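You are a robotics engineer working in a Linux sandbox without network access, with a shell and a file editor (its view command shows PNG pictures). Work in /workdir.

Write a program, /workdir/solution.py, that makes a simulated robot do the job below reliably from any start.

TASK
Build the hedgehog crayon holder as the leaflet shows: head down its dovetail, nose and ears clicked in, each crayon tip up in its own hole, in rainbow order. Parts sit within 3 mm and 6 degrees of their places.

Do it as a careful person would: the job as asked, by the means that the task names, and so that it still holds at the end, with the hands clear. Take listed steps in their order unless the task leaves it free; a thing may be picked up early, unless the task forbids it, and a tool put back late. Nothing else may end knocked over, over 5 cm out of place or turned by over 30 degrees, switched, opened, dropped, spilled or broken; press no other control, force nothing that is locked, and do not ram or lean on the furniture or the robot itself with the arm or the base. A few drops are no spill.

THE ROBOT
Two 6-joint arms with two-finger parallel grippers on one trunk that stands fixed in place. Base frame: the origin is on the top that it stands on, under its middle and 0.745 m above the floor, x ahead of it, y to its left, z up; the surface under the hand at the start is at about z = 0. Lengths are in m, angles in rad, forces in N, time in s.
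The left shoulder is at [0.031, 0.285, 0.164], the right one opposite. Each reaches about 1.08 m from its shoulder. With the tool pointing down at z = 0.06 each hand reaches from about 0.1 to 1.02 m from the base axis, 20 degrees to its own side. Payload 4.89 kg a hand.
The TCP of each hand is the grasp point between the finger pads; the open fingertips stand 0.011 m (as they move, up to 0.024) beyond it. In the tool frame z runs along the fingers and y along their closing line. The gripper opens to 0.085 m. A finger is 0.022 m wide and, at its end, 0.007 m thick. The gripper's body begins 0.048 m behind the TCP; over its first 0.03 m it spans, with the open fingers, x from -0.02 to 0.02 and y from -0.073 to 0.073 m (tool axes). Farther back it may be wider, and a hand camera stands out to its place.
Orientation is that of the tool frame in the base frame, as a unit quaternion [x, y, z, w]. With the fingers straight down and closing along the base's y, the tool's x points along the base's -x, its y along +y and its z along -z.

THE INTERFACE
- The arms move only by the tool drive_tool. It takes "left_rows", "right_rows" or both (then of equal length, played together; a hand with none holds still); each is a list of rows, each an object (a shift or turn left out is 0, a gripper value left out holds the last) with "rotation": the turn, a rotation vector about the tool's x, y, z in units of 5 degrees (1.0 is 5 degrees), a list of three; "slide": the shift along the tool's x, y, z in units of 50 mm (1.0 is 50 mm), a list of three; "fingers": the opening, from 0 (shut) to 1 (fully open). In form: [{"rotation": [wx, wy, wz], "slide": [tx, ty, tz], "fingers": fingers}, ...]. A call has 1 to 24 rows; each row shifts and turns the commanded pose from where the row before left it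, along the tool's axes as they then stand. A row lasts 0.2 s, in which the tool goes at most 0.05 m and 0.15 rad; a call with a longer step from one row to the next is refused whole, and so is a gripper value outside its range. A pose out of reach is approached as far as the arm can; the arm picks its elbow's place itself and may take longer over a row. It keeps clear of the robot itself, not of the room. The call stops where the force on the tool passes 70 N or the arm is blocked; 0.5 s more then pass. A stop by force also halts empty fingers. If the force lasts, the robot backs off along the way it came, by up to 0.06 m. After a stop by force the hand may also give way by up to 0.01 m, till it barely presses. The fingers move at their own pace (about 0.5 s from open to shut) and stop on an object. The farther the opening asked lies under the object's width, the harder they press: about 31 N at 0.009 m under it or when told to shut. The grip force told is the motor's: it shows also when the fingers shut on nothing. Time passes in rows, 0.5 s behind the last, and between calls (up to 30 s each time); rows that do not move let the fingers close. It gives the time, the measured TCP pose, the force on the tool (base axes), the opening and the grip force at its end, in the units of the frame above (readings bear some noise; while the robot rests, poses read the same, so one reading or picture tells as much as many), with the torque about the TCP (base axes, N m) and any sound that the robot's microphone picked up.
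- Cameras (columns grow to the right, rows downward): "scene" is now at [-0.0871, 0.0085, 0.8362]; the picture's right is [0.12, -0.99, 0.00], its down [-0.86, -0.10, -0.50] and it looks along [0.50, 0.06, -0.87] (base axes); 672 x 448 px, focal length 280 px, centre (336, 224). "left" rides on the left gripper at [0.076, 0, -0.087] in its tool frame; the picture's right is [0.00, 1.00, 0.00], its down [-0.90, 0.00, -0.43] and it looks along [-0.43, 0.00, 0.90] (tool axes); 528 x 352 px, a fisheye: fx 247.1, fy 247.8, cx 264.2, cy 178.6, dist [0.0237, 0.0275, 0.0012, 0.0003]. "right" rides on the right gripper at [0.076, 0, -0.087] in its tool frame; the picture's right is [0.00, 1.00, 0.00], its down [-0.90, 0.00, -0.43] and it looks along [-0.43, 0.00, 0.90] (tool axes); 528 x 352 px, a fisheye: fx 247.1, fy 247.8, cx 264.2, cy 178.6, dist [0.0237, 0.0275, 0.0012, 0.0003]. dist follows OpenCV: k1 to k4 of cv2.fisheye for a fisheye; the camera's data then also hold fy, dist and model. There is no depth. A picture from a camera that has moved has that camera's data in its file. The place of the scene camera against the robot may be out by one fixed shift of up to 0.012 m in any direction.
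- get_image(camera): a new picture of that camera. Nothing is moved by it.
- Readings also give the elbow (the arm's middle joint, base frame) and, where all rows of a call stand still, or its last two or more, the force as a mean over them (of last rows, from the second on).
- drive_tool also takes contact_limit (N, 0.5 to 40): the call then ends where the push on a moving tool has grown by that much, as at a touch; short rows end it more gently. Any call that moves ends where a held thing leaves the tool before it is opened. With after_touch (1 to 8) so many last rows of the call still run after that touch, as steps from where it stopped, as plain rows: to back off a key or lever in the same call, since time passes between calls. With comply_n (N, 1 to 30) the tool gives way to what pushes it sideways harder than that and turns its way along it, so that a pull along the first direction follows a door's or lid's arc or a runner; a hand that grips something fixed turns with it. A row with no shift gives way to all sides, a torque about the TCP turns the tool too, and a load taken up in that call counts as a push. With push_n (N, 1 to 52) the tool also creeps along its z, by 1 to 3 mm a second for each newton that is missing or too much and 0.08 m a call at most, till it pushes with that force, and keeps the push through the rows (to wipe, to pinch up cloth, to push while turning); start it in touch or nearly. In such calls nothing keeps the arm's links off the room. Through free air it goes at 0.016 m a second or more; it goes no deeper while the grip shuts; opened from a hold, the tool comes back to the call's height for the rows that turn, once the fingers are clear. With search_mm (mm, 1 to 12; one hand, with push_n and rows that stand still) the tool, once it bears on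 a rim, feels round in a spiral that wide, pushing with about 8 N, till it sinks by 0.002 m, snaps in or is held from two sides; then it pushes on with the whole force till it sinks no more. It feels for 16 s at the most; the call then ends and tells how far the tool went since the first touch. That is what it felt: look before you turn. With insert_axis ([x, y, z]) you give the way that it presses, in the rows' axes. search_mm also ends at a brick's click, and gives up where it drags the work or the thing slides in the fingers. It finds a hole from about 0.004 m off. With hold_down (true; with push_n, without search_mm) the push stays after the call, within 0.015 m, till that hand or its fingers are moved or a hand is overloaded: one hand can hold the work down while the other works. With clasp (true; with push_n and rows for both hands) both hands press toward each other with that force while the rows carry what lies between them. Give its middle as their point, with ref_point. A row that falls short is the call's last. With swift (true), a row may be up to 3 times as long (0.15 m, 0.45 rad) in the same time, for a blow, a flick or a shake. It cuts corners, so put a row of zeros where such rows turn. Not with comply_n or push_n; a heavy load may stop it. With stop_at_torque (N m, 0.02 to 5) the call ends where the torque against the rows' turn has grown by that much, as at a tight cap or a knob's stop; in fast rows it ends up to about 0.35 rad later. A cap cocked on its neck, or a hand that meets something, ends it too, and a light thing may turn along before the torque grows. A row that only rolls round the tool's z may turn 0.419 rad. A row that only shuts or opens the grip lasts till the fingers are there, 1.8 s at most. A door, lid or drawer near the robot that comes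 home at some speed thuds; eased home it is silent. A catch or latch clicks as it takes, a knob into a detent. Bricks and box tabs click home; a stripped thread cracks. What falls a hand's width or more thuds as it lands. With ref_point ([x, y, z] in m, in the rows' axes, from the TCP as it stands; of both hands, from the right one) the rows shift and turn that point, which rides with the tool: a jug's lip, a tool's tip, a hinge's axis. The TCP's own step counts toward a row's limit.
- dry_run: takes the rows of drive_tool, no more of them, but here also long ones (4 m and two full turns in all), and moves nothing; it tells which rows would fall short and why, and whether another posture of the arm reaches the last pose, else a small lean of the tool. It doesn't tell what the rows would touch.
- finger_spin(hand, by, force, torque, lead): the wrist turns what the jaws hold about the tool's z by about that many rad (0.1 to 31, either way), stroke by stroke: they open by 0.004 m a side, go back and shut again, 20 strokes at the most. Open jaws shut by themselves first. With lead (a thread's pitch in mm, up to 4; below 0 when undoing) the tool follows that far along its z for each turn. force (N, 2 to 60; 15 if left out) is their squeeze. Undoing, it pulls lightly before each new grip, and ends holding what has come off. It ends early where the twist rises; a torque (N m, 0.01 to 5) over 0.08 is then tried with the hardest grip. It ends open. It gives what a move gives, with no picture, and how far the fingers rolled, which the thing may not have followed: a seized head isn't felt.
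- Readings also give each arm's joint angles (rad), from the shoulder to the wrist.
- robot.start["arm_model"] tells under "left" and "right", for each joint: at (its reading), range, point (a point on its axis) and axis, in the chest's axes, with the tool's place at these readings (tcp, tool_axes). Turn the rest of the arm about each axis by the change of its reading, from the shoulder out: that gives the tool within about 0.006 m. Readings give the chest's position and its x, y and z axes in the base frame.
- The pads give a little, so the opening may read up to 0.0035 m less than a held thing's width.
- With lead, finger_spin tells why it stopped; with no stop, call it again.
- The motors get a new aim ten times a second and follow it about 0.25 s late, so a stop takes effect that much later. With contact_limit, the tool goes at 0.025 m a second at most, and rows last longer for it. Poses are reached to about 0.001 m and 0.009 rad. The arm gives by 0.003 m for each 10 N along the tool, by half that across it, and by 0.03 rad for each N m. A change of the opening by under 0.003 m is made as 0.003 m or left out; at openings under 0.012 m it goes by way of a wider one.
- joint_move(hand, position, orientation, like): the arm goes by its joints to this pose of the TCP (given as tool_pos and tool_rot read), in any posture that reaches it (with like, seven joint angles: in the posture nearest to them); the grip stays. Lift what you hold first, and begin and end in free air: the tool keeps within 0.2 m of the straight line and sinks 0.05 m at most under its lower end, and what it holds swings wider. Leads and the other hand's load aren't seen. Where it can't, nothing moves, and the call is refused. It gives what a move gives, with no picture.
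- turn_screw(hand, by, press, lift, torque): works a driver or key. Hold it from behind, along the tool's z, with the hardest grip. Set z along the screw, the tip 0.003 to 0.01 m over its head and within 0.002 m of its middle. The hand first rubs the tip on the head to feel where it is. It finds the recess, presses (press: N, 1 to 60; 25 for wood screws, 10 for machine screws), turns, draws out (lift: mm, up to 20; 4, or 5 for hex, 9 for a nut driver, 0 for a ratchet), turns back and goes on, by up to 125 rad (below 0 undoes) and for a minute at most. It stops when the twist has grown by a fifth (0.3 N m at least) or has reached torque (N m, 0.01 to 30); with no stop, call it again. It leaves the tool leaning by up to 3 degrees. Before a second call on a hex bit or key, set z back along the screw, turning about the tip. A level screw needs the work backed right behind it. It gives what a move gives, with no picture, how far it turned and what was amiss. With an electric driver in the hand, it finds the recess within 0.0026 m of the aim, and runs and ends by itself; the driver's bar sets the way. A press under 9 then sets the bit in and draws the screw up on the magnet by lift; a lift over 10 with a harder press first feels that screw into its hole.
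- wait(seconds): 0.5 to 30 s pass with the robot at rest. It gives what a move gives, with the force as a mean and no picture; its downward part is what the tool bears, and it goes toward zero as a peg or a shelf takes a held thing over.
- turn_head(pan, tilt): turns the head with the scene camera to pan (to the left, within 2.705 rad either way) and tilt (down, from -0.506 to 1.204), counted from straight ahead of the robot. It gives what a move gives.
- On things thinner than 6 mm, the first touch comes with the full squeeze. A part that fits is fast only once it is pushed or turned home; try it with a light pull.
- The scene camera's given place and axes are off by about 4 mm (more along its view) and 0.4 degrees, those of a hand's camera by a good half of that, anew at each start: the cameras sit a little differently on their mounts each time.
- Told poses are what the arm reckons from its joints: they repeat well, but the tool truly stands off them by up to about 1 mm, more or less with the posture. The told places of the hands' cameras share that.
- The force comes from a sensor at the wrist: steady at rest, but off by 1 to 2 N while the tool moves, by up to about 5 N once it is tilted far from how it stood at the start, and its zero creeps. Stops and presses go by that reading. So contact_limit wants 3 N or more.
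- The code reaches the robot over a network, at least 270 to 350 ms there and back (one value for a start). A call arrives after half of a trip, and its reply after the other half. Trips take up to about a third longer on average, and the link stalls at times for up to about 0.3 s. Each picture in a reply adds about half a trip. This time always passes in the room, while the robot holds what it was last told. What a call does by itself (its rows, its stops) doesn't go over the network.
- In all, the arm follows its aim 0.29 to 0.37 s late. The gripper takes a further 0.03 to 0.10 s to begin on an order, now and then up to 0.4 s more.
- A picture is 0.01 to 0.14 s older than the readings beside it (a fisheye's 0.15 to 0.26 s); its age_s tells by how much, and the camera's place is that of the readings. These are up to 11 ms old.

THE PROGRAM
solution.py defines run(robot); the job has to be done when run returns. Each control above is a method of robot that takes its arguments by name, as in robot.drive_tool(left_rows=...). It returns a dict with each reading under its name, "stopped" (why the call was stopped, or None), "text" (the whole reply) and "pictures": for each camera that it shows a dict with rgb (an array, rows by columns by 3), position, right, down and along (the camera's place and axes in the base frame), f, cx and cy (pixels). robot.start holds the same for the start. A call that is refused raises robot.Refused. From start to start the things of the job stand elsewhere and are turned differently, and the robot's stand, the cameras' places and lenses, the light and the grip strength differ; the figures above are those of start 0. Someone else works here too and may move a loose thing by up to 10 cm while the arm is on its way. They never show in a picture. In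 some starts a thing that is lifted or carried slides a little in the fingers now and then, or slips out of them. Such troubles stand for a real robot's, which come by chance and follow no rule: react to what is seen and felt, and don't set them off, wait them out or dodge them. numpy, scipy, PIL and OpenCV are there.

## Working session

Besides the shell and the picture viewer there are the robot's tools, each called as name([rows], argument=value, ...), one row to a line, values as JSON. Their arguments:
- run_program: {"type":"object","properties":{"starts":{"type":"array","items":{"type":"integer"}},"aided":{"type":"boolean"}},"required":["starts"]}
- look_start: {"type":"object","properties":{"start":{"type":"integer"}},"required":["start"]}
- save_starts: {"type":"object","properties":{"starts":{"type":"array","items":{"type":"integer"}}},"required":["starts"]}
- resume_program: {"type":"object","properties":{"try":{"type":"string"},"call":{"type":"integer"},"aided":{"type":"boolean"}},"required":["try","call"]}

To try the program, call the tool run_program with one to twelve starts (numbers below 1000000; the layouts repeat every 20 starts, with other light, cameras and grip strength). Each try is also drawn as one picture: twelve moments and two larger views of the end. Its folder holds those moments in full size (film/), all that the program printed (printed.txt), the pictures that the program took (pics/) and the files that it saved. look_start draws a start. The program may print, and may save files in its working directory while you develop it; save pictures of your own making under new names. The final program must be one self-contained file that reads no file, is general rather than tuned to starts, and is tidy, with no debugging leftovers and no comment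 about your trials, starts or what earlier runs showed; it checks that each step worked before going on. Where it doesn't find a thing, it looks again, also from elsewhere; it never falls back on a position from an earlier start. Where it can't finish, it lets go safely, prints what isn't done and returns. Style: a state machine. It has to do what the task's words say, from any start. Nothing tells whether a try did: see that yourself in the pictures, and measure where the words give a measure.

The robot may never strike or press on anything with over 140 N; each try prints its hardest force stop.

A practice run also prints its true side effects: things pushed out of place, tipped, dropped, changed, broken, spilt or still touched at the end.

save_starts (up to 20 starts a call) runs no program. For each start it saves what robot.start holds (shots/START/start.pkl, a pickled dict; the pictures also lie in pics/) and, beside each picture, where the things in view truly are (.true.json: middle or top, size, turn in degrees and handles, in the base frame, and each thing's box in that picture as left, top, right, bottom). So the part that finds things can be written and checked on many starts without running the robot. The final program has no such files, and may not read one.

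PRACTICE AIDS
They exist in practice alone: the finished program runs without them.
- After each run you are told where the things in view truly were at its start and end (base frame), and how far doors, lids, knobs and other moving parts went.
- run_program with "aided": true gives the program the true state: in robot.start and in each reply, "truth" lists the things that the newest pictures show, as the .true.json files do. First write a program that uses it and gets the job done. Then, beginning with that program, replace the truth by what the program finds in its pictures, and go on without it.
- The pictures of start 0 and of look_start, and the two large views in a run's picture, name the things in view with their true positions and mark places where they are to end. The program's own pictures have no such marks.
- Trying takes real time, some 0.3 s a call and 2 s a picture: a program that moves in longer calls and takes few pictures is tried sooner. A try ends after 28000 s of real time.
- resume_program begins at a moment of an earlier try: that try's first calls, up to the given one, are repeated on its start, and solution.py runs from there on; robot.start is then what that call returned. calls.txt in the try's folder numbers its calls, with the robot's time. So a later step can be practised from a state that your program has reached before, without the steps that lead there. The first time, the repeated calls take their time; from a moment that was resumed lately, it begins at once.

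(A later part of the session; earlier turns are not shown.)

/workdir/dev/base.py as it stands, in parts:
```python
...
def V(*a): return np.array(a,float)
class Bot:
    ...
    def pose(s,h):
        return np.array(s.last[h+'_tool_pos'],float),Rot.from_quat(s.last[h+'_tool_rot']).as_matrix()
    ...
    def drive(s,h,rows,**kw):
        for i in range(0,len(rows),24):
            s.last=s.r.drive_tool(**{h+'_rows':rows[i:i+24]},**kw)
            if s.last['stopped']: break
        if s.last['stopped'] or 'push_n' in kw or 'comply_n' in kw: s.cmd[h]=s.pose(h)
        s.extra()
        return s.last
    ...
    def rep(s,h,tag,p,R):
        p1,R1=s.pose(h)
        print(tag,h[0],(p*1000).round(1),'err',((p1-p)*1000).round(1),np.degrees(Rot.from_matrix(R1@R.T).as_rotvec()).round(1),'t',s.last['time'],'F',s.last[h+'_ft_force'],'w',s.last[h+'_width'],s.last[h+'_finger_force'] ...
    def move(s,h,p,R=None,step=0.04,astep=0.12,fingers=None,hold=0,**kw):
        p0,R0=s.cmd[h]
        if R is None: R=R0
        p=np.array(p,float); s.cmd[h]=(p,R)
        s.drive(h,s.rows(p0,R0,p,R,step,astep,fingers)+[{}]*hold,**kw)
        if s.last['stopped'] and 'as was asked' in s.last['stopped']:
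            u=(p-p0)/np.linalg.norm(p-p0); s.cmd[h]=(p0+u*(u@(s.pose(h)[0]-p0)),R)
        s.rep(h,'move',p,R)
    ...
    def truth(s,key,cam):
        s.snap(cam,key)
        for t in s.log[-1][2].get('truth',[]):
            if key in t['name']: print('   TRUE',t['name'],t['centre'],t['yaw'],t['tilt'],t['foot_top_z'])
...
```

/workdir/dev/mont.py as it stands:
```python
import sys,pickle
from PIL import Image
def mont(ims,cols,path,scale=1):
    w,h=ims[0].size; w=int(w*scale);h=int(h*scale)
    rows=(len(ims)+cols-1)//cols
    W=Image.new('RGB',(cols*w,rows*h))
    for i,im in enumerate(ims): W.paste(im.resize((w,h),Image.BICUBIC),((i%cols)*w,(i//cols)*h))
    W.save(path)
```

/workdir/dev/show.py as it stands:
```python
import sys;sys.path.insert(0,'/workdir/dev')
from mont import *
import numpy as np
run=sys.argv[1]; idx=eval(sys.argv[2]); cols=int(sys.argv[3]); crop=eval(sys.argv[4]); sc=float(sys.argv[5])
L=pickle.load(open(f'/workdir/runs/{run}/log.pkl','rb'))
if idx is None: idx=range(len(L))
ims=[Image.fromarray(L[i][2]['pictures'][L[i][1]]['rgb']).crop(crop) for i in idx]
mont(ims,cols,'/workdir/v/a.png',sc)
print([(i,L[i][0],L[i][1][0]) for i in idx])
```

View /workdir/v/a.png

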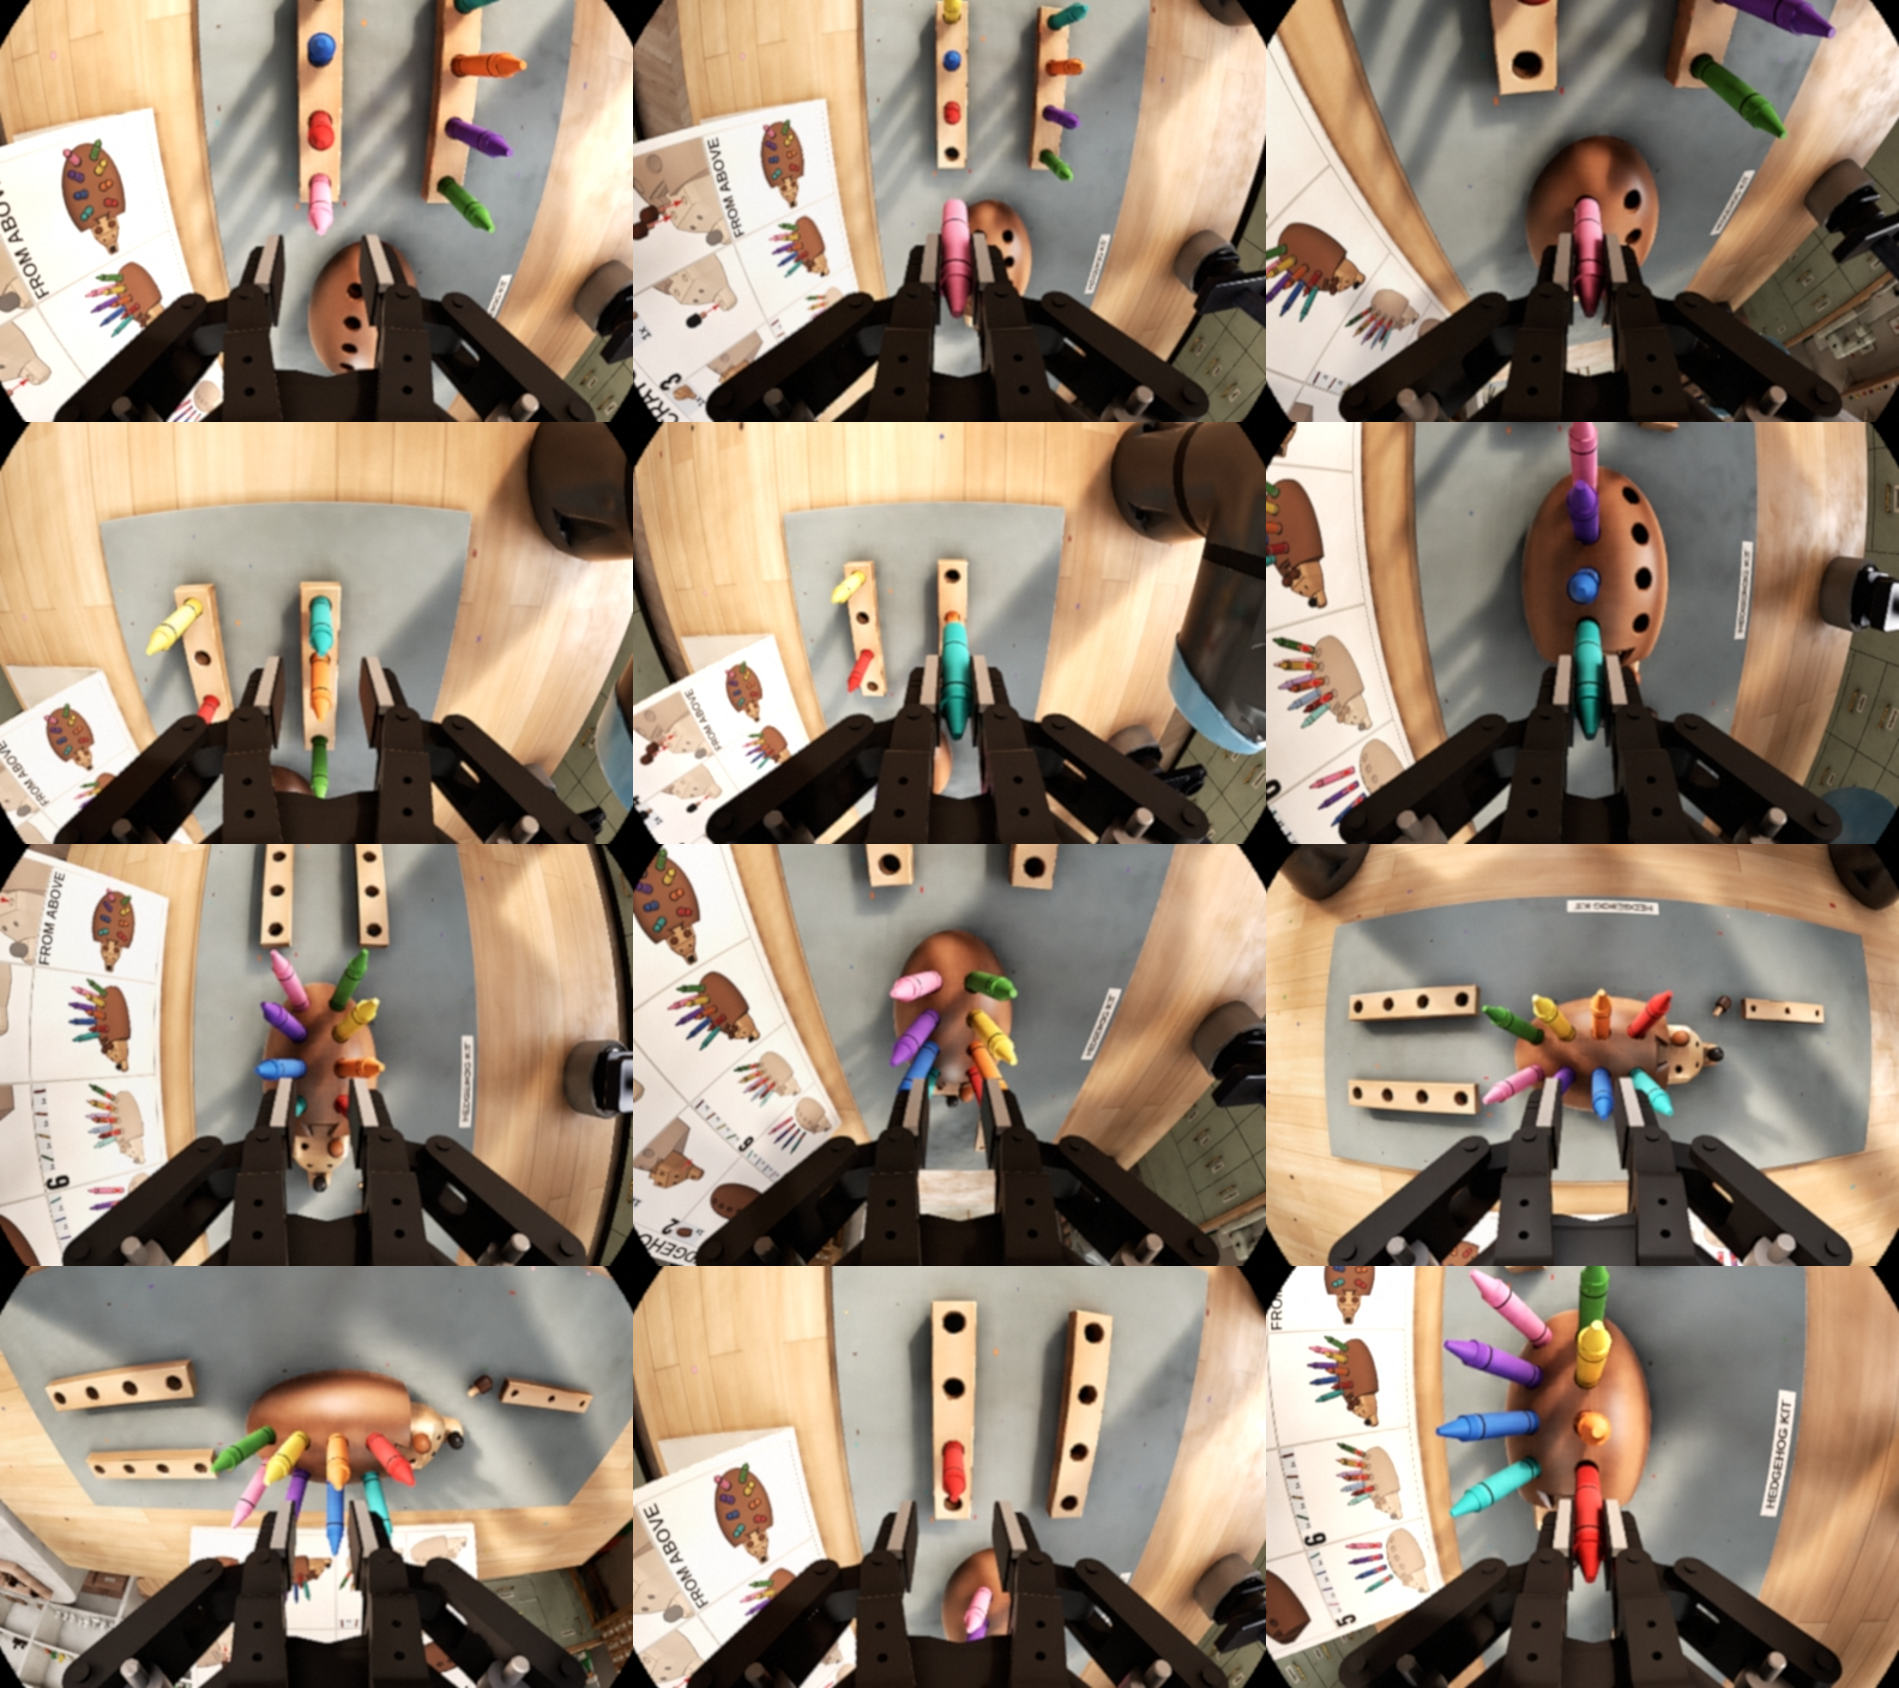

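```bash
cd /workdir; awk 'NR>140' runs/009_start0/calls.txt | tr '\n' ';'; echo; grep -n "" runs/009_start0/printed.txt | grep -v "stops so far" | tail -48 | cut -c1-170; python3 dev/show.py 009_start0 "[7,8,9,10,11,12]" 3 "(100,60,428,300)" 1.9
```

```text
141 213.3 s drive_tool;142 215.1 s drive_tool;143 215.4 s get_image;144 217.2 s drive_tool;145 219.2 s drive_tool;146 220.6 s wait;147 220.9 s get_image;148 222.3 s drive_tool;149 224.0 s drive_tool;150 225.4 s drive_tool;151 227.2 s drive_tool;152 229.8 s drive_tool;153 231.1 s drive_tool;154 232.8 s drive_tool;155 234.2 s drive_tool;156 235.6 s drive_tool;157 238.3 s drive_tool;158 239.6 s wait;159 240.0 s get_image;160 241.4 s drive_tool;161 243.1 s drive_tool;162 244.5 s drive_tool;163 246.7 s drive_tool;164 251.9 s drive_tool;165 253.7 s drive_tool;166 254.0 s get_image;167 255.9 s drive_tool;168 256.3 s get_image;169 258.2 s drive_tool;170 259.8 s drive_tool;171 260.1 s get_image;172 262.3 s drive_tool;173 263.7 s drive_tool;174 264.9 s drive_tool;175 266.6 s drive_tool;176 268.2 s drive_tool;177 269.7 s drive_tool;178 271.3 s drive_tool;179 272.9 s drive_tool;180 274.4 s drive_tool;181 276.0 s drive_tool;182 277.8 s drive_tool;183 278.1 s get_image;184 279.9 s drive_tool;185 280.3 s get_image;186 284.6 s drive_tool;187 285.0 s get_image;188 288.1 s drive_tool;
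69:move l [400. 150. 150.] err [-1.   0.1  0.6] [-0.3 -0.   0.2] t 217.2 F [-1.1, -1.1, 0.7] w 0.03 0.2
71:go l [483. 176.  85.] err [0.1 0.1 0. ] [0.  0.  0.2] t 219.2 F [-0.2, -0.8, -0.1] w 0.03 0.2
72:peg [483.36 175.    16.  ] [-58.2  -0. ] 0.19
74:move l [483.4 175.   55.5] err [-0.9 -0.3  0.3] [0.1 0.1 0. ] t 222.3 F [-1.4, 0.1, 0.8] w 0.03 0.0
76:move l [483.4 175.   35.5] err [-0.1  0.3  0.4] [0.1 0.1 0. ] t 224.0 F [-1.9, -0.6, 0.9] w 0.03 0.1
78:grip l [483.4 175.   35.5] err [-0.1  0.3  0.3] [0.1 0.1 0. ] t 225.4 F [-1.8, -0.6, 0.8] w 0.0144 30.7
80:move l [483.4 175.  105.5] err [-0.5  0.4  0.7] [0.1 0.1 0. ] t 227.2 F [-1.8, -0.5, -0.6] w 0.0144 31.3
82:go l [400.  250.  105.5] err [-0.7  0.1 -0. ] [ 0.  -0.2  0. ] t 229.8 F [-1.0, -0.3, 0.4] w 0.0144 31.2
84:move l [400.  250.   45.5] err [-0.9  0.   0. ] [ 0.  -0.2 -0.1] t 231.1 F [-0.8, 0.3, 0.8] w 0.0144 31.1
86:   >> stopped in row 1 (left hand): touch
87:move l [400.  250.   33.5] err [-0.4  0.   2.3] [ 0.  -0.2 -0.1] t 232.8 F [-1.3, 0.6, 0.7] w 0.0144 30.9
89:grip l [400.  250.   35.8] err [-0.5  0.  -0.1] [ 0.  -0.2 -0.1] t 234.2 F [-1.3, 0.2, 0.4] w 0.0284 0.1
91:move l [400.  250.   85.5] err [-0.5  0.  -0.2] [ 0.  -0.2 -0.1] t 235.6 F [-1.3, 0.1, 0.1] w 0.0284 0.1
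93:go l [410. 250.  60.] err [-0.2  0.3  0.3] [ 0.1  0.  -0.3] t 238.3 F [-1.8, 2.5, -3.4] w 0.0284 0.2
94:peg [399.59 250.17  16.  ] [0.3 0. ] 0.33
96:move l [414.2 250.2  53.4] err [-0.5  0.5  0.3] [0.1 0.  0. ] t 241.4 F [-2.5, 1.8, -2.8] w 0.0284 0.0
98:move l [414.2 250.2  33.4] err [-0.8  0.6 -0. ] [0.1 0.1 0. ] t 243.1 F [-2.0, 2.0, -3.7] w 0.0284 0.0
100:grip l [414.2 250.2  33.4] err [-0.8  0.6 -0. ] [0.1 0.  0. ] t 244.5 F [-1.9, 2.2, -3.6] w 0.0144 31.5
101:in tool [-2.3 -0.6 27. ] [-0.573 -0.001 -0.819]
103:move l [414.2 250.2 113.4] err [-0.3  0.7  0.2] [0.1 0.  0. ] t 246.7 F [-1.9, 1.4, -4.0] w 0.0144 31.2
105:go l [352.   70.9 129.8] err [-0.3  0.4  0.5] [-0.2  0.1 -0. ] t 251.9 F [-1.8, -1.6, 1.5] w 0.0144 31.1
107:move l [352.   70.9  84.8] err [-0.3  0.4 -0.2] [-0.1  0.2 -0. ] t 253.7 F [-1.3, -1.5, 2.6] w 0.0144 31.4
109:   >> stopped in row 4 (left hand): touch
110:move l [352.   70.9  69.8] err [-0.2 -0.   9.4] [-0.1  0.2 -0. ] t 255.9 F [-1.4, -1.8, 2.1] w 0.0144 30.7
111:   TRUE hedgehog ear [0.314, 0.113, 0.016] -31.0 90 [0.009, 0.024]
112:   TRUE hedgehog ear [0.352, 0.054, 0.06] 90.0 1 [0.047, 0.074]
114:grip l [352.   70.9  79.2] err [-0.3 -0.   0.2] [-0.1  0.2 -0. ] t 258.2 F [-1.3, -2.0, 2.4] w 0.0216 0.1
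116:move l [352.   70.9 109.8] err [-0.4 -0.   1. ] [-0.1  0.2 -0. ] t 259.8 F [-2.0, -1.8, 1.5] w 0.0216 0.1
117:   TRUE hedgehog ear [0.314, 0.113, 0.016] -33.0 90 [0.009, 0.024]
118:   TRUE hedgehog ear [0.351, 0.053, 0.053] 89.0 0 [0.04, 0.066]
120:go l [351.4  53.5 118.5] err [0.3 0.2 1.2] [0.2 0.  0.2] t 262.3 F [-1.2, 0.4, 0.1] w 0.0216 0.0
122:grip l [351.4  53.5 118.5] err [0.3 0.4 1. ] [0.  0.  0.2] t 263.7 F [-1.4, 0.2, 0.1] w 0.0 21.9
124:move l [351.4  53.5 100.5] err [-0.2  0.5  0.7] [0.1 0.1 0.2] t 264.9 F [-1.6, -0.5, 0.8] w 0.0 22.2
126:   >> stopped in row 1 (left hand): touch
127:move l [351.4  53.5  83.5] err [-0.1  0.5  6.4] [0.  0.  0.2] t 266.6 F [-1.7, -0.1, 1.4] w 0.0 21.3
129:move l [351.4  53.5  90.5] err [-0.   0.5 -0.6] [0.  0.  0.2] t 268.2 F [-1.6, -0.2, 1.1] w 0.0 21.4
131:move l [351.4  53.5  88.5] err [0.  0.4 1.3] [0.  0.  0.2] t 269.7 F [-1.5, 0.1, 2.8] w 0.0 20.7
133:move l [351.4  53.5  86.5] err [0.4 0.2 3. ] [0.  0.  0.2] t 271.3 F [-2.1, 0.2, 7.8] w 0.0 21.0
135:move l [351.4  53.5  84.5] err [ 1.  -0.4  5.1] [-0.1 -0.1  0.2] t 272.9 F [-3.0, 1.1, 12.9] w 0.0 21.3
136:   >> heard: snap
138:move l [351.4  53.5  82.5] err [ 0.4 -0.3  6. ] [-0.1 -0.1  0.2] t 274.4 F [-3.1, 3.0, 16.9] w 0.0 20.9
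140:move l [351.4  53.5  80.5] err [ 0.5 -0.2  7.9] [-0.2 -0.1  0.2] t 276.0 F [-4.9, 0.9, 21.7] w 0.0 21.2
142:move l [351.4  53.5 128.5] err [-0.3 -0.1 -0.2] [-0.2 -0.1  0.2] t 277.8 F [-0.8, -0.2, 0.2] w 0.03 0.0
143:   TRUE hedgehog ear [0.314, 0.113, 0.016] -33.0 90 [0.009, 0.024]
144:   TRUE hedgehog ear [0.352, 0.053, 0.052] 90.0 0 [0.039, 0.065]
146:move l [365.   47.2 116.4] err [-0.1  0.1  0.3] [-0.2 -0.1  0.2] t 279.9 F [-1.2, 0.2, 0.8] w 0.03 0.1
148:move l [344.9  50.  113.4] err [0.3 0.3 0.5] [-0.1  0.1  0.3] t 284.6 F [-1.5, -1.7, 2.2] w 0.03 0.1
150:go l [350. 350. 250.] err [-0.5 -0.3  0.2] [-0.2 -0.1  0. ] t 288.1 F [-1.1, -0.3, 0.0] w 0.03 0.0
[(7, 'peg', 'l'), (8, 'over', 'l'), (9, ' ear', 'r'), (10, ' ear', 'l'), (11, ' ear', 'l'), (12, 'done', 'l')]
```

View /workdir/v/a.png

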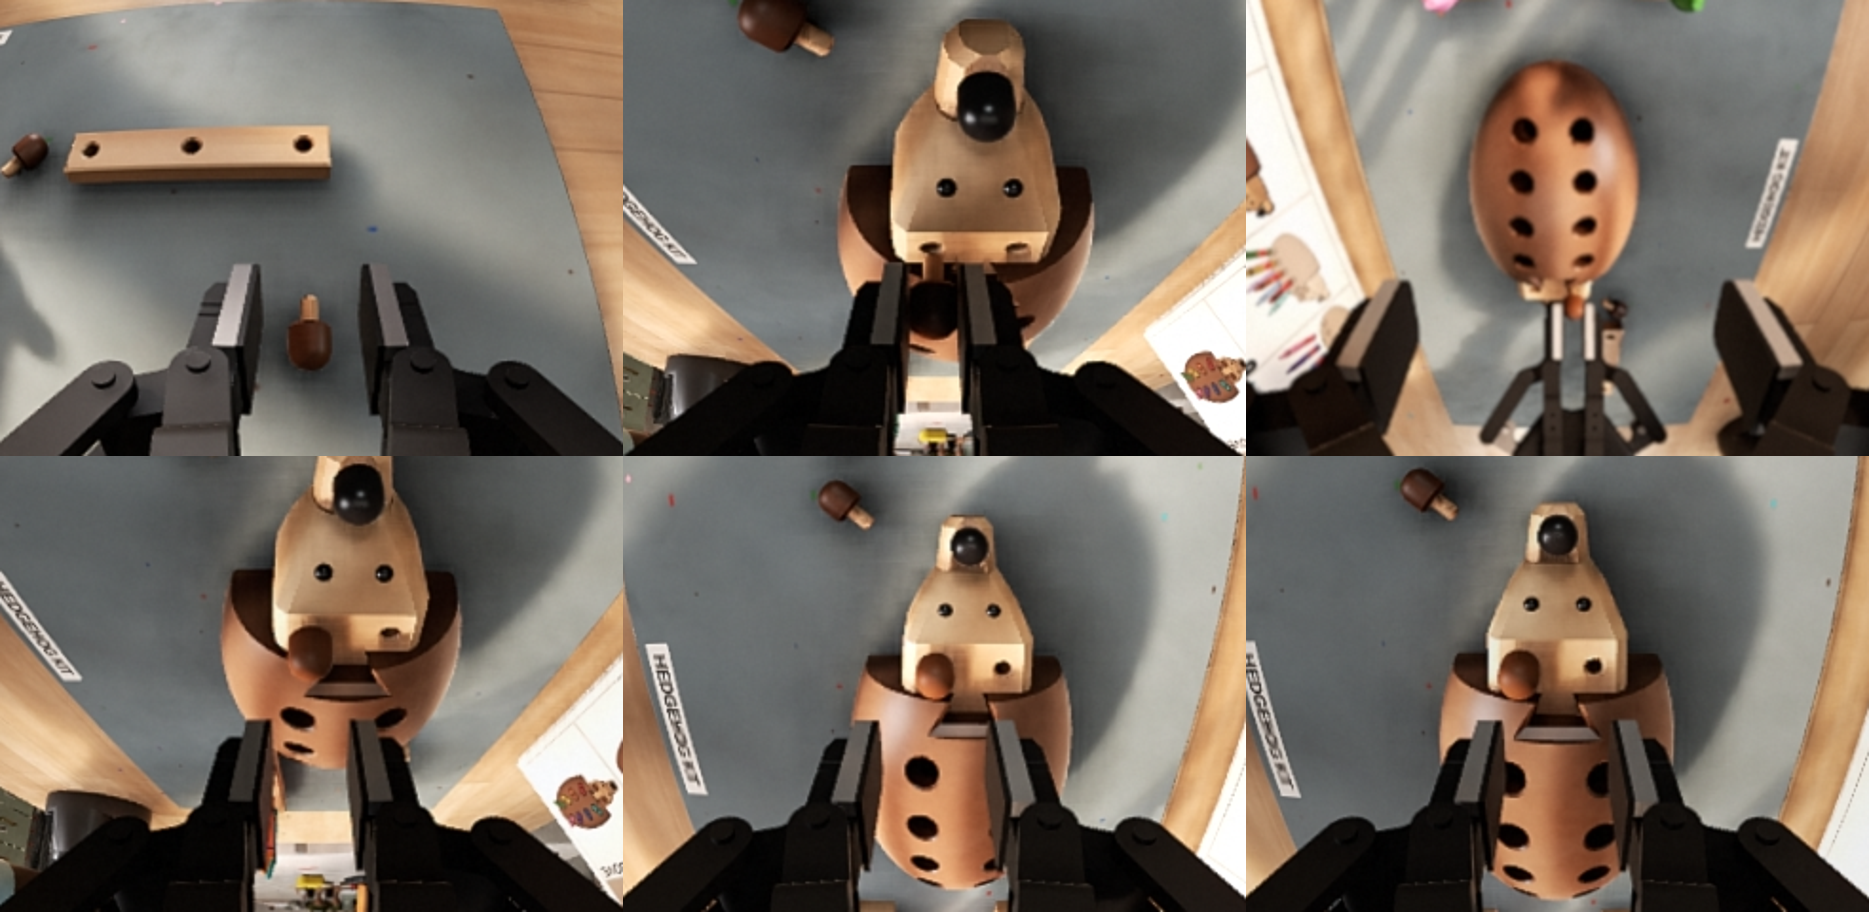

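```bash
cd /workdir; cat > dev/e9.py <<'EOF'
def run(robot):
    b=Bot(robot); h='left'
    p0,R=b.pose(h); t=p0-[0,0,.015]
    t[:2]=V(.3515,.0705)
    for off in ((0,0),(2,0),(0,2),(-1.5,-1.5),(0,-2.5),(-1,0),(0,1)):
        o=V(off[0],off[1],0)*1e-3
        print('OFFSET',off)
        b.move(h,t+o+[0,0,.014],hold=2)
        b.move(h,t+o+[0,0,.002],contact_limit=4,step=.004)
        if b.last['stopped']:
            b.drive(h,[{}]*2,push_n=8,search_mm=4,insert_axis=list(map(float,R.T@V(0,0,-1))))
            b.rep(h,'search',t,R)
        b.truth(' ear',h)
        p=b.pose(h)[0]; b.move(h,V(p[0],p[1],t[2]+.015),R,step=.005,hold=2)
        b.cmd[h]=b.pose(h)
        b.truth('head',h)
EOF
cat dev/base.py dev/start0.py dev/vis0.py dev/e9.py > solution.py
```

```text
(no output)
```

resume_program(try="009_start0", call=166, aided=true)

```text
start 0: the program ran to its end; ended at 355 s after 39 calls; force stops 0; side effects: hh ear2 is still touched; picture: runs/012_start0/film.png
truly, at the start (base frame, m): hedgehog head middle [0.389, 0.122, 0.029], turned 57.0 degrees; red jumbo crayon middle [0.41, -0.202, 0.053], turned -90.0 degrees; orange jumbo crayon middle [0.31, -0.248, 0.053], turned -90.0 degrees; yellow jumbo crayon middle [0.41, -0.294, 0.053], turned -90.0 degrees; green jumbo crayon middle [0.31, -0.156, 0.053], turned -90.0 degrees; teal jumbo crayon middle [0.31, -0.294, 0.053], turned -90.0 degrees; blue jumbo crayon middle [0.41, -0.248, 0.053], turned -90.0 degrees; purple jumbo crayon middle [0.31, -0.202, 0.053], turned -90.0 degrees; pink jumbo crayon middle [0.41, -0.156, 0.053], turned -90.0 degrees; hedgehog nose middle [0.305, 0.341, 0.016], turned 93.0 degrees; hedgehog ear middle [0.313, 0.114, 0.016], turned 139.0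 degrees; hedgehog ear middle [0.48, 0.18, 0.016], turned -58.0 degrees; hedgehog leaflet middle [0.638, 0.0, 0.133], turned -89.0 degrees; hedgehog body middle [0.365, -0.029, 0.038], turned -90.0 degrees
truly, at the end (base frame, m): hedgehog head middle [0.369, 0.061, 0.029], turned -99.0 degrees; red jumbo crayon middle [0.41, -0.202, 0.053], turned -90.0 degrees; orange jumbo crayon middle [0.31, -0.248, 0.053], turned -90.0 degrees; yellow jumbo crayon middle [0.41, -0.294, 0.053], turned -90.0 degrees; green jumbo crayon middle [0.31, -0.156, 0.053], turned -90.0 degrees; teal jumbo crayon middle [0.31, -0.294, 0.053], turned -90.0 degrees; blue jumbo crayon middle [0.41, -0.248, 0.053], turned -90.0 degrees; purple jumbo crayon middle [0.31, -0.202, 0.053], turned -90.0 degrees; pink jumbo crayon middle [0.41, -0.156, 0.053], turned -90.0 degrees; hedgehog nose middle [0.373, 0.089, 0.028], turned 81.0 degrees; hedgehog ear middle [0.314, 0.113, 0.017], turned 50.0 degrees; hedgehog ear middle [0.351, 0.056, 0.072], turned 90.0 degrees; hedgehog body middle [0.353, -0.036, 0.038], turned -99.0 degrees; hedgehog kit board middle [0.345, 0.0, 0.013], turned -90.0 degrees; hedgehog leaflet middle [0.639, -0.007, 0.133], turned -89.0 degrees
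7, 0.029] -98.0 0 [0.009, 0.049]
OFFSET (-1.5, -1.5)
move l [350.   69.   83.8] err [ 0.2  0.5 -0.2] [0. 0. 0.] t 313.9 F [-1.5, -1.8, 1.1] w 0.0144 30.7
   >> stopped in row 3 (left hand): touch
move l [350.   69.   71.8] err [0.3 0.5 4.6] [ 0.2 -0.  -0. ] t 315.6 F [-2.5, -1.2, 2.2] w 0.0144 30.7
   >> the left tool went since the first touch: [-0.0015, -0.0016, -0.0063]
   >> stopped in row 2 (left hand): it sank and bears again, or is held from two sides; the commanded pose is now the measured one
search l [351.5  70.5  69.8] err [-2.4 -2.6  0.3] [ 0.  -0.7  0.6] t 332.8 F [-1.8, -0.7, 2.3] w 0.0144 30.7
   TRUE hedgehog ear [0.314, 0.113, 0.017] 50.0 90 [0.009, 0.024]
   TRUE hedgehog ear [0.349, 0.052, 0.057] 92.0 52 [0.043, 0.071]
move l [349.1  67.9  84.8] err [-0.1  0.1  0. ] [-0.1 -0.3 -0. ] t 335.3 F [-2.3, -2.0, 1.6] w 0.0144 30.6
   TRUE hedgehog head [0.369, 0.061, 0.029] -99.0 0 [0.009, 0.049]
OFFSET (0, -2.5)
move l [351.5  68.   83.8] err [-0.3  0.2 -0.2] [-0.   0.   0.2] t 337.4 F [-2.6, -2.1, 1.9] w 0.0144 30.6
move l [351.5  68.   71.8] err [ 0.2  0.3 -0.2] [0. 0. 0.] t 339.0 F [-2.1, -1.2, 1.7] w 0.0144 31.1
   TRUE hedgehog ear [0.314, 0.113, 0.017] 50.0 90 [0.009, 0.024]
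   TRUE hedgehog ear [0.352, 0.053, 0.059] 91.0 52 [0.045, 0.072]
move l [351.7  68.3  84.8] err [ 0.5 -0.1 -0.1] [-0.2  0.2  0.1] t 341.6 F [-2.4, -1.7, 0.2] w 0.0144 30.9
   TRUE hedgehog head [0.369, 0.061, 0.029] -99.0 0 [0.009, 0.049]
OFFSET (-1, 0)
move l [350.5  70.5  83.8] err [-0.5 -0.3 -0.3] [0. 0. 0.] t 343.7 F [-1.9, -2.0, 1.2] w 0.0144 30.7
move l [350.5  70.5  71.8] err [ 0.  -0.3  0. ] [0. 0. 0.] t 345.3 F [-2.2, -2.4, 2.2] w 0.0144 30.9
   TRUE hedgehog ear [0.314, 0.113, 0.017] 50.0 90 [0.009, 0.024]
   TRUE hedgehog ear [0.35, 0.054, 0.059] 90.0 52 [0.045, 0.073]
move l [350.5  70.2  84.8] err [-0.3 -0.1 -0.2] [0.3 0.2 0.2] t 347.8 F [-2.7, -1.9, 1.3] w 0.0144 30.5
   TRUE hedgehog head [0.369, 0.061, 0.029] -99.0 0 [0.009, 0.049]
OFFSET (0, 1)
move l [351.5  71.5  83.8] err [-0.4 -0.4  0.7] [0. 0. 0.] t 349.9 F [-2.8, -2.2, 1.1] w 0.0144 30.9
move l [351.5  71.5  71.8] err [-0.1 -0.1 -0.2] [ 0.  -0.4 -0.1] t 351.4 F [-1.4, -1.6, 2.4] w 0.0144 30.6
   TRUE hedgehog ear [0.314, 0.113, 0.017] 50.0 90 [0.009, 0.024]
   TRUE hedgehog ear [0.352, 0.056, 0.059] 91.0 53 [0.045, 0.072]
move l [351.4  71.4  84.8] err [-0.3  0.2  0.3] [-0.1 -0.2 -0.4] t 354.0 F [-1.7, -1.9, 1.2] w 0.0144 30.9
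   TRUE hedgehog head [0.369, 0.061, 0.029] -99.0 0 [0.009, 0.049]
```

```bash
cd /workdir; grep -v "0.314, 0.113" runs/012_start0/printed.txt | cut -c1-330 | head -50
```

```text
OFFSET (0, 0)
move l [351.5  70.5  83.8] err [ 0.  -0.2 -0.1] [0.  0.  0.2] t 255.8 F [-2.4, -1.7, 2.0] w 0.0144 30.8
   >> stopped in row 3 (left hand): touch
move l [351.5  70.5  71.8] err [ 0.5 -0.3  2.2] [ 0.1  0.1 -0. ] t 257.6 F [-2.6, -1.9, 2.6] w 0.0144 30.9
   >> the left tool went since the first touch: [0.0004, 0.0001, -0.0018]
search l [351.5  70.5  69.8] err [ 1.1 -0.3  2.4] [-0.4 -0.3  0.8] t 275.1 F [-3.0, -1.7, 9.8] w 0.0144 30.8
   TRUE hedgehog ear [0.353, 0.052, 0.053] 91.0 3 [0.04, 0.067]
move l [352.6  70.2  84.8] err [-1.2  0.  -2.8] [ 0.3  0.1 -0.1] t 277.6 F [-2.7, -1.4, 1.0] w 0.0144 30.9
   TRUE hedgehog head [0.367, 0.067, 0.029] -97.0 0 [0.009, 0.049]
OFFSET (2, 0)
move l [353.5  70.5  83.8] err [ 0.2 -0.1 -0.1] [0. 0. 0.] t 279.8 F [-2.2, -2.1, 1.3] w 0.0144 30.4
   >> stopped in row 3 (left hand): touch
move l [353.5  70.5  71.8] err [-0.2 -0.3  8.4] [ 0.1  0.1 -0. ] t 281.3 F [-2.0, -2.4, 1.4] w 0.0144 31.3
   >> the left tool went since the first touch: [-0.0013, -0.001, -0.0078]
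   >> stopped in row 2 (left hand): it sank and bears again, or is held from two sides; the commanded pose is now the measured one
search l [351.5  70.5  69.8] err [ 0.5 -1.3  2.3] [-0.5  0.3 -0.7] t 285.7 F [-1.3, -2.2, 2.9] w 0.0144 30.5
   TRUE hedgehog ear [0.352, 0.051, 0.054] 89.0 3 [0.04, 0.067]
move l [352.   69.2  84.8] err [0.  0.1 0.1] [-0.  -0.2 -0.2] t 288.2 F [-2.1, -2.1, 1.3] w 0.0144 30.7
   TRUE hedgehog head [0.367, 0.066, 0.029] -98.0 0 [0.009, 0.049]
OFFSET (0, 2)
move l [351.5  72.5  83.8] err [ 0.2 -0.3 -0.1] [0. 0. 0.] t 290.3 F [-2.4, -1.8, 1.7] w 0.0144 30.2
   >> stopped in row 3 (left hand): touch
move l [351.5  72.5  71.8] err [ 0.4 -0.5  8.9] [0. 0. 0.] t 291.7 F [-1.7, -2.0, 2.7] w 0.0144 31.3
   >> the left tool went since the first touch: [0.0007, 0.0052, -0.006]
search l [351.5  70.5  69.8] err [0.9 6.8 4.7] [-0.3  0.   0.4] t 309.3 F [-5.9, -3.4, 8.8] w 0.0144 31.2
   TRUE hedgehog ear [0.353, 0.062, 0.06] 90.0 39 [0.046, 0.075]
move l [352.4  77.3  84.8] err [ 1.1  0.  -1.9] [ 0.1  0.1 -0. ] t 311.8 F [-2.2, -2.4, 2.0] w 0.0144 30.7
   TRUE hedgehog head [0.367, 0.077, 0.029] -98.0 0 [0.009, 0.049]
OFFSET (-1.5, -1.5)
move l [350.   69.   83.8] err [ 0.2  0.5 -0.2] [0. 0. 0.] t 313.9 F [-1.5, -1.8, 1.1] w 0.0144 30.7
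   >> stopped in row 3 (left hand): touch
move l [350.   69.   71.8] err [0.3 0.5 4.6] [ 0.2 -0.  -0. ] t 315.6 F [-2.5, -1.2, 2.2] w 0.0144 30.7
   >> the left tool went since the first touch: [-0.0015, -0.0016, -0.0063]
   >> stopped in row 2 (left hand): it sank and bears again, or is held from two sides; the commanded pose is now the measured one
search l [351.5  70.5  69.8] err [-2.4 -2.6  0.3] [ 0.  -0.7  0.6] t 332.8 F [-1.8, -0.7, 2.3] w 0.0144 30.7
   TRUE hedgehog ear [0.349, 0.052, 0.057] 92.0 52 [0.043, 0.071]
move l [349.1  67.9  84.8] err [-0.1  0.1  0. ] [-0.1 -0.3 -0. ] t 335.3 F [-2.3, -2.0, 1.6] w 0.0144 30.6
   TRUE hedgehog head [0.369, 0.061, 0.029] -99.0 0 [0.009, 0.049]
OFFSET (0, -2.5)
move l [351.5  68.   83.8] err [-0.3  0.2 -0.2] [-0.   0.   0.2] t 337.4 F [-2.6, -2.1, 1.9] w 0.0144 30.6
move l [351.5  68.   71.8] err [ 0.2  0.3 -0.2] [0. 0. 0.] t 339.0 F [-2.1, -1.2, 1.7] w 0.0144 31.1
   TRUE hedgehog ear [0.352, 0.053, 0.059] 91.0 52 [0.045, 0.072]
move l [351.7  68.3  84.8] err [ 0.5 -0.1 -0.1] [-0.2  0.2  0.1] t 341.6 F [-2.4, -1.7, 0.2] w 0.0144 30.9
   TRUE hedgehog head [0.369, 0.061, 0.029] -99.0 0 [0.009, 0.049]
OFFSET (-1, 0)
move l [350.5  70.5  83.8] err [-0.5 -0.3 -0.3] [0. 0. 0.] t 343.7 F [-1.9, -2.0, 1.2] w 0.0144 30.7
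move l [350.5  70.5  71.8] err [ 0.  -0.3  0. ] [0. 0. 0.] t 345.3 F [-2.2, -2.4, 2.2] w 0.0144 30.9
   TRUE hedgehog ear [0.35, 0.054, 0.059] 90.0 52 [0.045, 0.073]
move l [350.5  70.2  84.8] err [-0.3 -0.1 -0.2] [0.3 0.2 0.2] t 347.8 F [-2.7, -1.9, 1.3] w 0.0144 30.5
   TRUE hedgehog head [0.369, 0.061, 0.029] -99.0 0 [0.009, 0.049]
```

```bash
cd /workdir; cat dev/ba1.py; python3 - <<'EOF'
import pickle
for r in ('004','005','006'):
    L=pickle.load(open(f'runs/{r}_start0/log.pkl','rb'))
    print(r,[(i,l[0],l[1][0]) for i,l in enumerate(L)])
print(L[0][2].keys()); print({k:v for k,v in L[0][2]['pictures']['left'].items() if k!='rgb'})
print(L[1][2]['state'].keys())
print(L[1][2]['state']['text'])
EOF
python3 dev/show.py 005_start0 None 4 "(0,0,528,352)" 0.9
```

```text
from geo import *
from mont import *
np.set_printoptions(suppress=True,linewidth=160)
L=pickle.load(open('../runs/004_start0/log.pkl','rb'))
cams=[Cam(r['pictures'][c]) for n,c,r in L[:28]]
P=[[0.363+s*w,y,z] for s in (1,-1) for w,y,z in ((.0185,.010,.061),(.0185,-.0195,.063),(.018,-.049,.058),(.016,-.076,.048))]
P+=[[.385,.1425,.049],[.4075,.1283,.049],[.3774,.1228,.04],[.393,.1127,.04],[.372,.098,.026]]
P=np.array(P); rad=[.0075]*8+[.0033]*2+[.0025]*2+[.0033]
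d=np.zeros(6)
for it in range(4):
    obs=[]
    for i,c in enumerate(cams):
        c.set(d)
        for j in (range(8) if i<14 else range(8,13)):
            uv=c.proj(P[j]); r=rad[j]*247/np.linalg.norm(P[j]-c.p)
            g=cv2.GaussianBlur(c.rgb[...,0].astype(np.float32),(0,0),r/2)
            w=int(r*0.8+3); x,y=np.round(uv).astype(int)
            sub=g[y-w:y+w+1,x-w:x+w+1]; yy,xx=np.unravel_index(sub.argmin(),sub.shape)
            u,pts=rim(c,(x-w+xx,y-w+yy),r*1.3+2.5)
            (ex,ey),(a,b),ang=cv2.fitEllipse(pts.astype(np.float32))
            if min(a,b)/max(a,b)>0.55 and max(a,b)>1.3*r: obs.append((i,j,ex,ey,max(a,b)/247*np.linalg.norm(P[j]-c.p),pts))
    def res(x):
        for c in cams: c.set(x[:6])
        Q=x[6:].reshape(-1,3)
        return np.concatenate([cams[i].proj(Q[j])-(u,v) for i,j,u,v,_,_ in obs]+[x[:3]/0.004*.3])
    s=least_squares(res,np.r_[d,P.ravel()],loss='soft_l1',f_scale=0.4,x_scale=1e-3)
    d=s.x[:6];P=s.x[6:].reshape(-1,3)
    print(len(obs),np.sqrt(np.mean(s.fun**2)),(d[:3]*1000).round(2),np.degrees(d[3:]).round(2))
r=s.fun[:-3].reshape(-1,2)
for i in range(28):
    m=[k for k,o in enumerate(obs) if o[0]==i]; print(i,len(m),r[m].mean(0).round(2),r[m].std(0).round(2),end=' | ')
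print()
for j in range(13): print(j,(P[j]*1000).round(2),np.round(1000*np.median([o[4] for o in obs if o[1]==j]),2))
cov=np.linalg.inv(s.jac.T@s.jac)*0.09; print(np.sqrt(np.diag(cov))[:9]*1000)
pickle.dump((d,P,obs),open('ba1.pkl','wb'))
004 [(0, 'body', 'l'), (1, 'body', 'l'), (2, 'body', 'l'), (3, 'body', 'l'), (4, 'body', 'l'), (5, 'body', 'l'), (6, 'body', 'l'), (7, 'body', 'l'), (8, 'body', 'l'), (9, 'body', 'l'), (10, 'body', 'l'), (11, 'body', 'l'), (12, 'body', 'l'), (13, 'body', 'l'), (14, 'head', 'l'), (15, 'head', 'l'), (16, 'head', 'l'), (17, 'head', 'l'), (18, 'head', 'l'), (19, 'head', 'l'), (20, 'head', 'l'), (21, 'head', 'l'), (22, 'head', 'l'), (23, 'head', 'l'), (24, 'head', 'l'), (25, 'head', 'l'), (26, 'head', 'l'), (27, 'head', 'l'), (28, 'fing', 'l'), (29, 'fing', 'l'), (30, 'fing', 'l'), (31, 'fing', 'l'), (32, 'fing', 'l'), (33, 'fing', 'l')]
005 [(0, 'head', 'l'), (1, 'head', 'l'), (2, 'head', 'l'), (3, 'head', 'l'), (4, 'head', 'l'), (5, 'head', 'l'), (6, 'slot', 'l'), (7, 'slot', 'l'), (8, 'slot', 'l'), (9, 'slot', 'l'), (10, 'body', 'l'), (11, 'body', 'l'), (12, 'strip', 'l'), (13, 'strip', 'l'), (14, 'strip', 'l'), (15, 'nose', 'l'), (16, 'nose', 'l'), (17, 'nose', 'l'), (18, 'cr', 'r'), (19, 'cr', 'r'), (20, 'cr', 'r'), (21, 'cr', 'r'), (22, 'cr', 'r'), (23, 'cr', 'r')]
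006 [(0, 'hover', 'l'), (1, 'grasp', 'l'), (2, 'lift', 'l'), (3, 'over', 'l'), (4, 'over', 'l'), (5, 'in', 'l'), (6, 'hedgehog', 'r'), (7, 'hedgehog', 'l'), (8, 'done', 'l'), (9, 'done', 'l')]
dict_keys(['stopped', 'text', 'taken', 'truth', 'pictures', 'state'])
{'position': array([0.3576, 0.0707, 0.1758]), 'right': array([-0.8439,  0.5364,  0.0035]), 'down': array([0.4854, 0.761 , 0.4303]), 'along': array([ 0.2281,  0.3649, -0.9026]), 'f': 247.1, 'cx': 264.2, 'cy': 178.6, 'fy': 247.8, 'dist': array([0.0237, 0.0275, 0.0012, 0.0003]), 'model': 'fisheye', 'age_s': 0.182}
dict_keys(['stopped', 'text', 'time', 'left_tool_pos', 'left_tool_rot', 'left_ft_force', 'left_mean force', 'left_torque', 'left_width', 'left_finger_force', 'left_joint angles', 'left_elbow', 'right_tool_pos', 'right_tool_rot', 'right_ft_force', 'right_mean force', 'right_torque', 'right_width', 'right_finger_force', 'right_joint angles', 'right_elbow', "left joints allow a turn about the tool's z of", 'chest position', 'chest axes', 'head pan, tilt', 'truth', 'pictures'])
time: 12.5
left_tool_pos: [0.3977, 0.135, 0.038]
left_tool_rot: [-0.481, 0.877, 0.002, -0.001]
left_ft_force: [0.0, 0.1, 0.9]
left_mean force: [-0.22, 0.0, 1.06]
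left_torque: [-0.02, -0.04, 0.0]
left_width: 0.054
left_finger_force: 30.7
left_joint angles: [0.394, 0.171, 0.0, 2.279, 2.447, 1.573, 1.398]
left_elbow: [0.1241, 0.3861, 0.583]
right_tool_pos: [0.3599, -0.2499, 0.2204]
right_tool_rot: [0.708, -0.707, -0.001, 0.001]
right_ft_force: [0.2, -0.4, 0.0]
right_mean force: [0.32, -0.44, 0.0]
right_torque: [0.06, 0.03, 0.0]
right_width: 0.0853
right_finger_force: 0.1
right_joint angles: [0.117, -0.393, 0.0, 2.204, 1.812, 1.571, -1.456]
right_elbow: [-0.102, -0.432, 0.5569]
left joints allow a turn about the tool's z of: [4.363, -1.571]
chest position: [0.0, 0.0001, 0.164]
chest axes: [[1.0, 0.0, 0.0], [0.0, 1.0, 0.0], [0.0, 0.0, 1.0]]
head pan, tilt: [0.115, 1.045]
[(0, 'head', 'l'), (1, 'head', 'l'), (2, 'head', 'l'), (3, 'head', 'l'), (4, 'head', 'l'), (5, 'head', 'l'), (6, 'slot', 'l'), (7, 'slot', 'l'), (8, 'slot', 'l'), (9, 'slot', 'l'), (10, 'body', 'l'), (11, 'body', 'l'), (12, 'strip', 'l'), (13, 'strip', 'l'), (14, 'strip', 'l'), (15, 'nose', 'l'), (16, 'nose', 'l'), (17, 'nose', 'l'), (18, 'cr', 'r'), (19, 'cr', 'r'), (20, 'cr', 'r'), (21, 'cr', 'r'), (22, 'cr', 'r'), (23, 'cr', 'r')]
```

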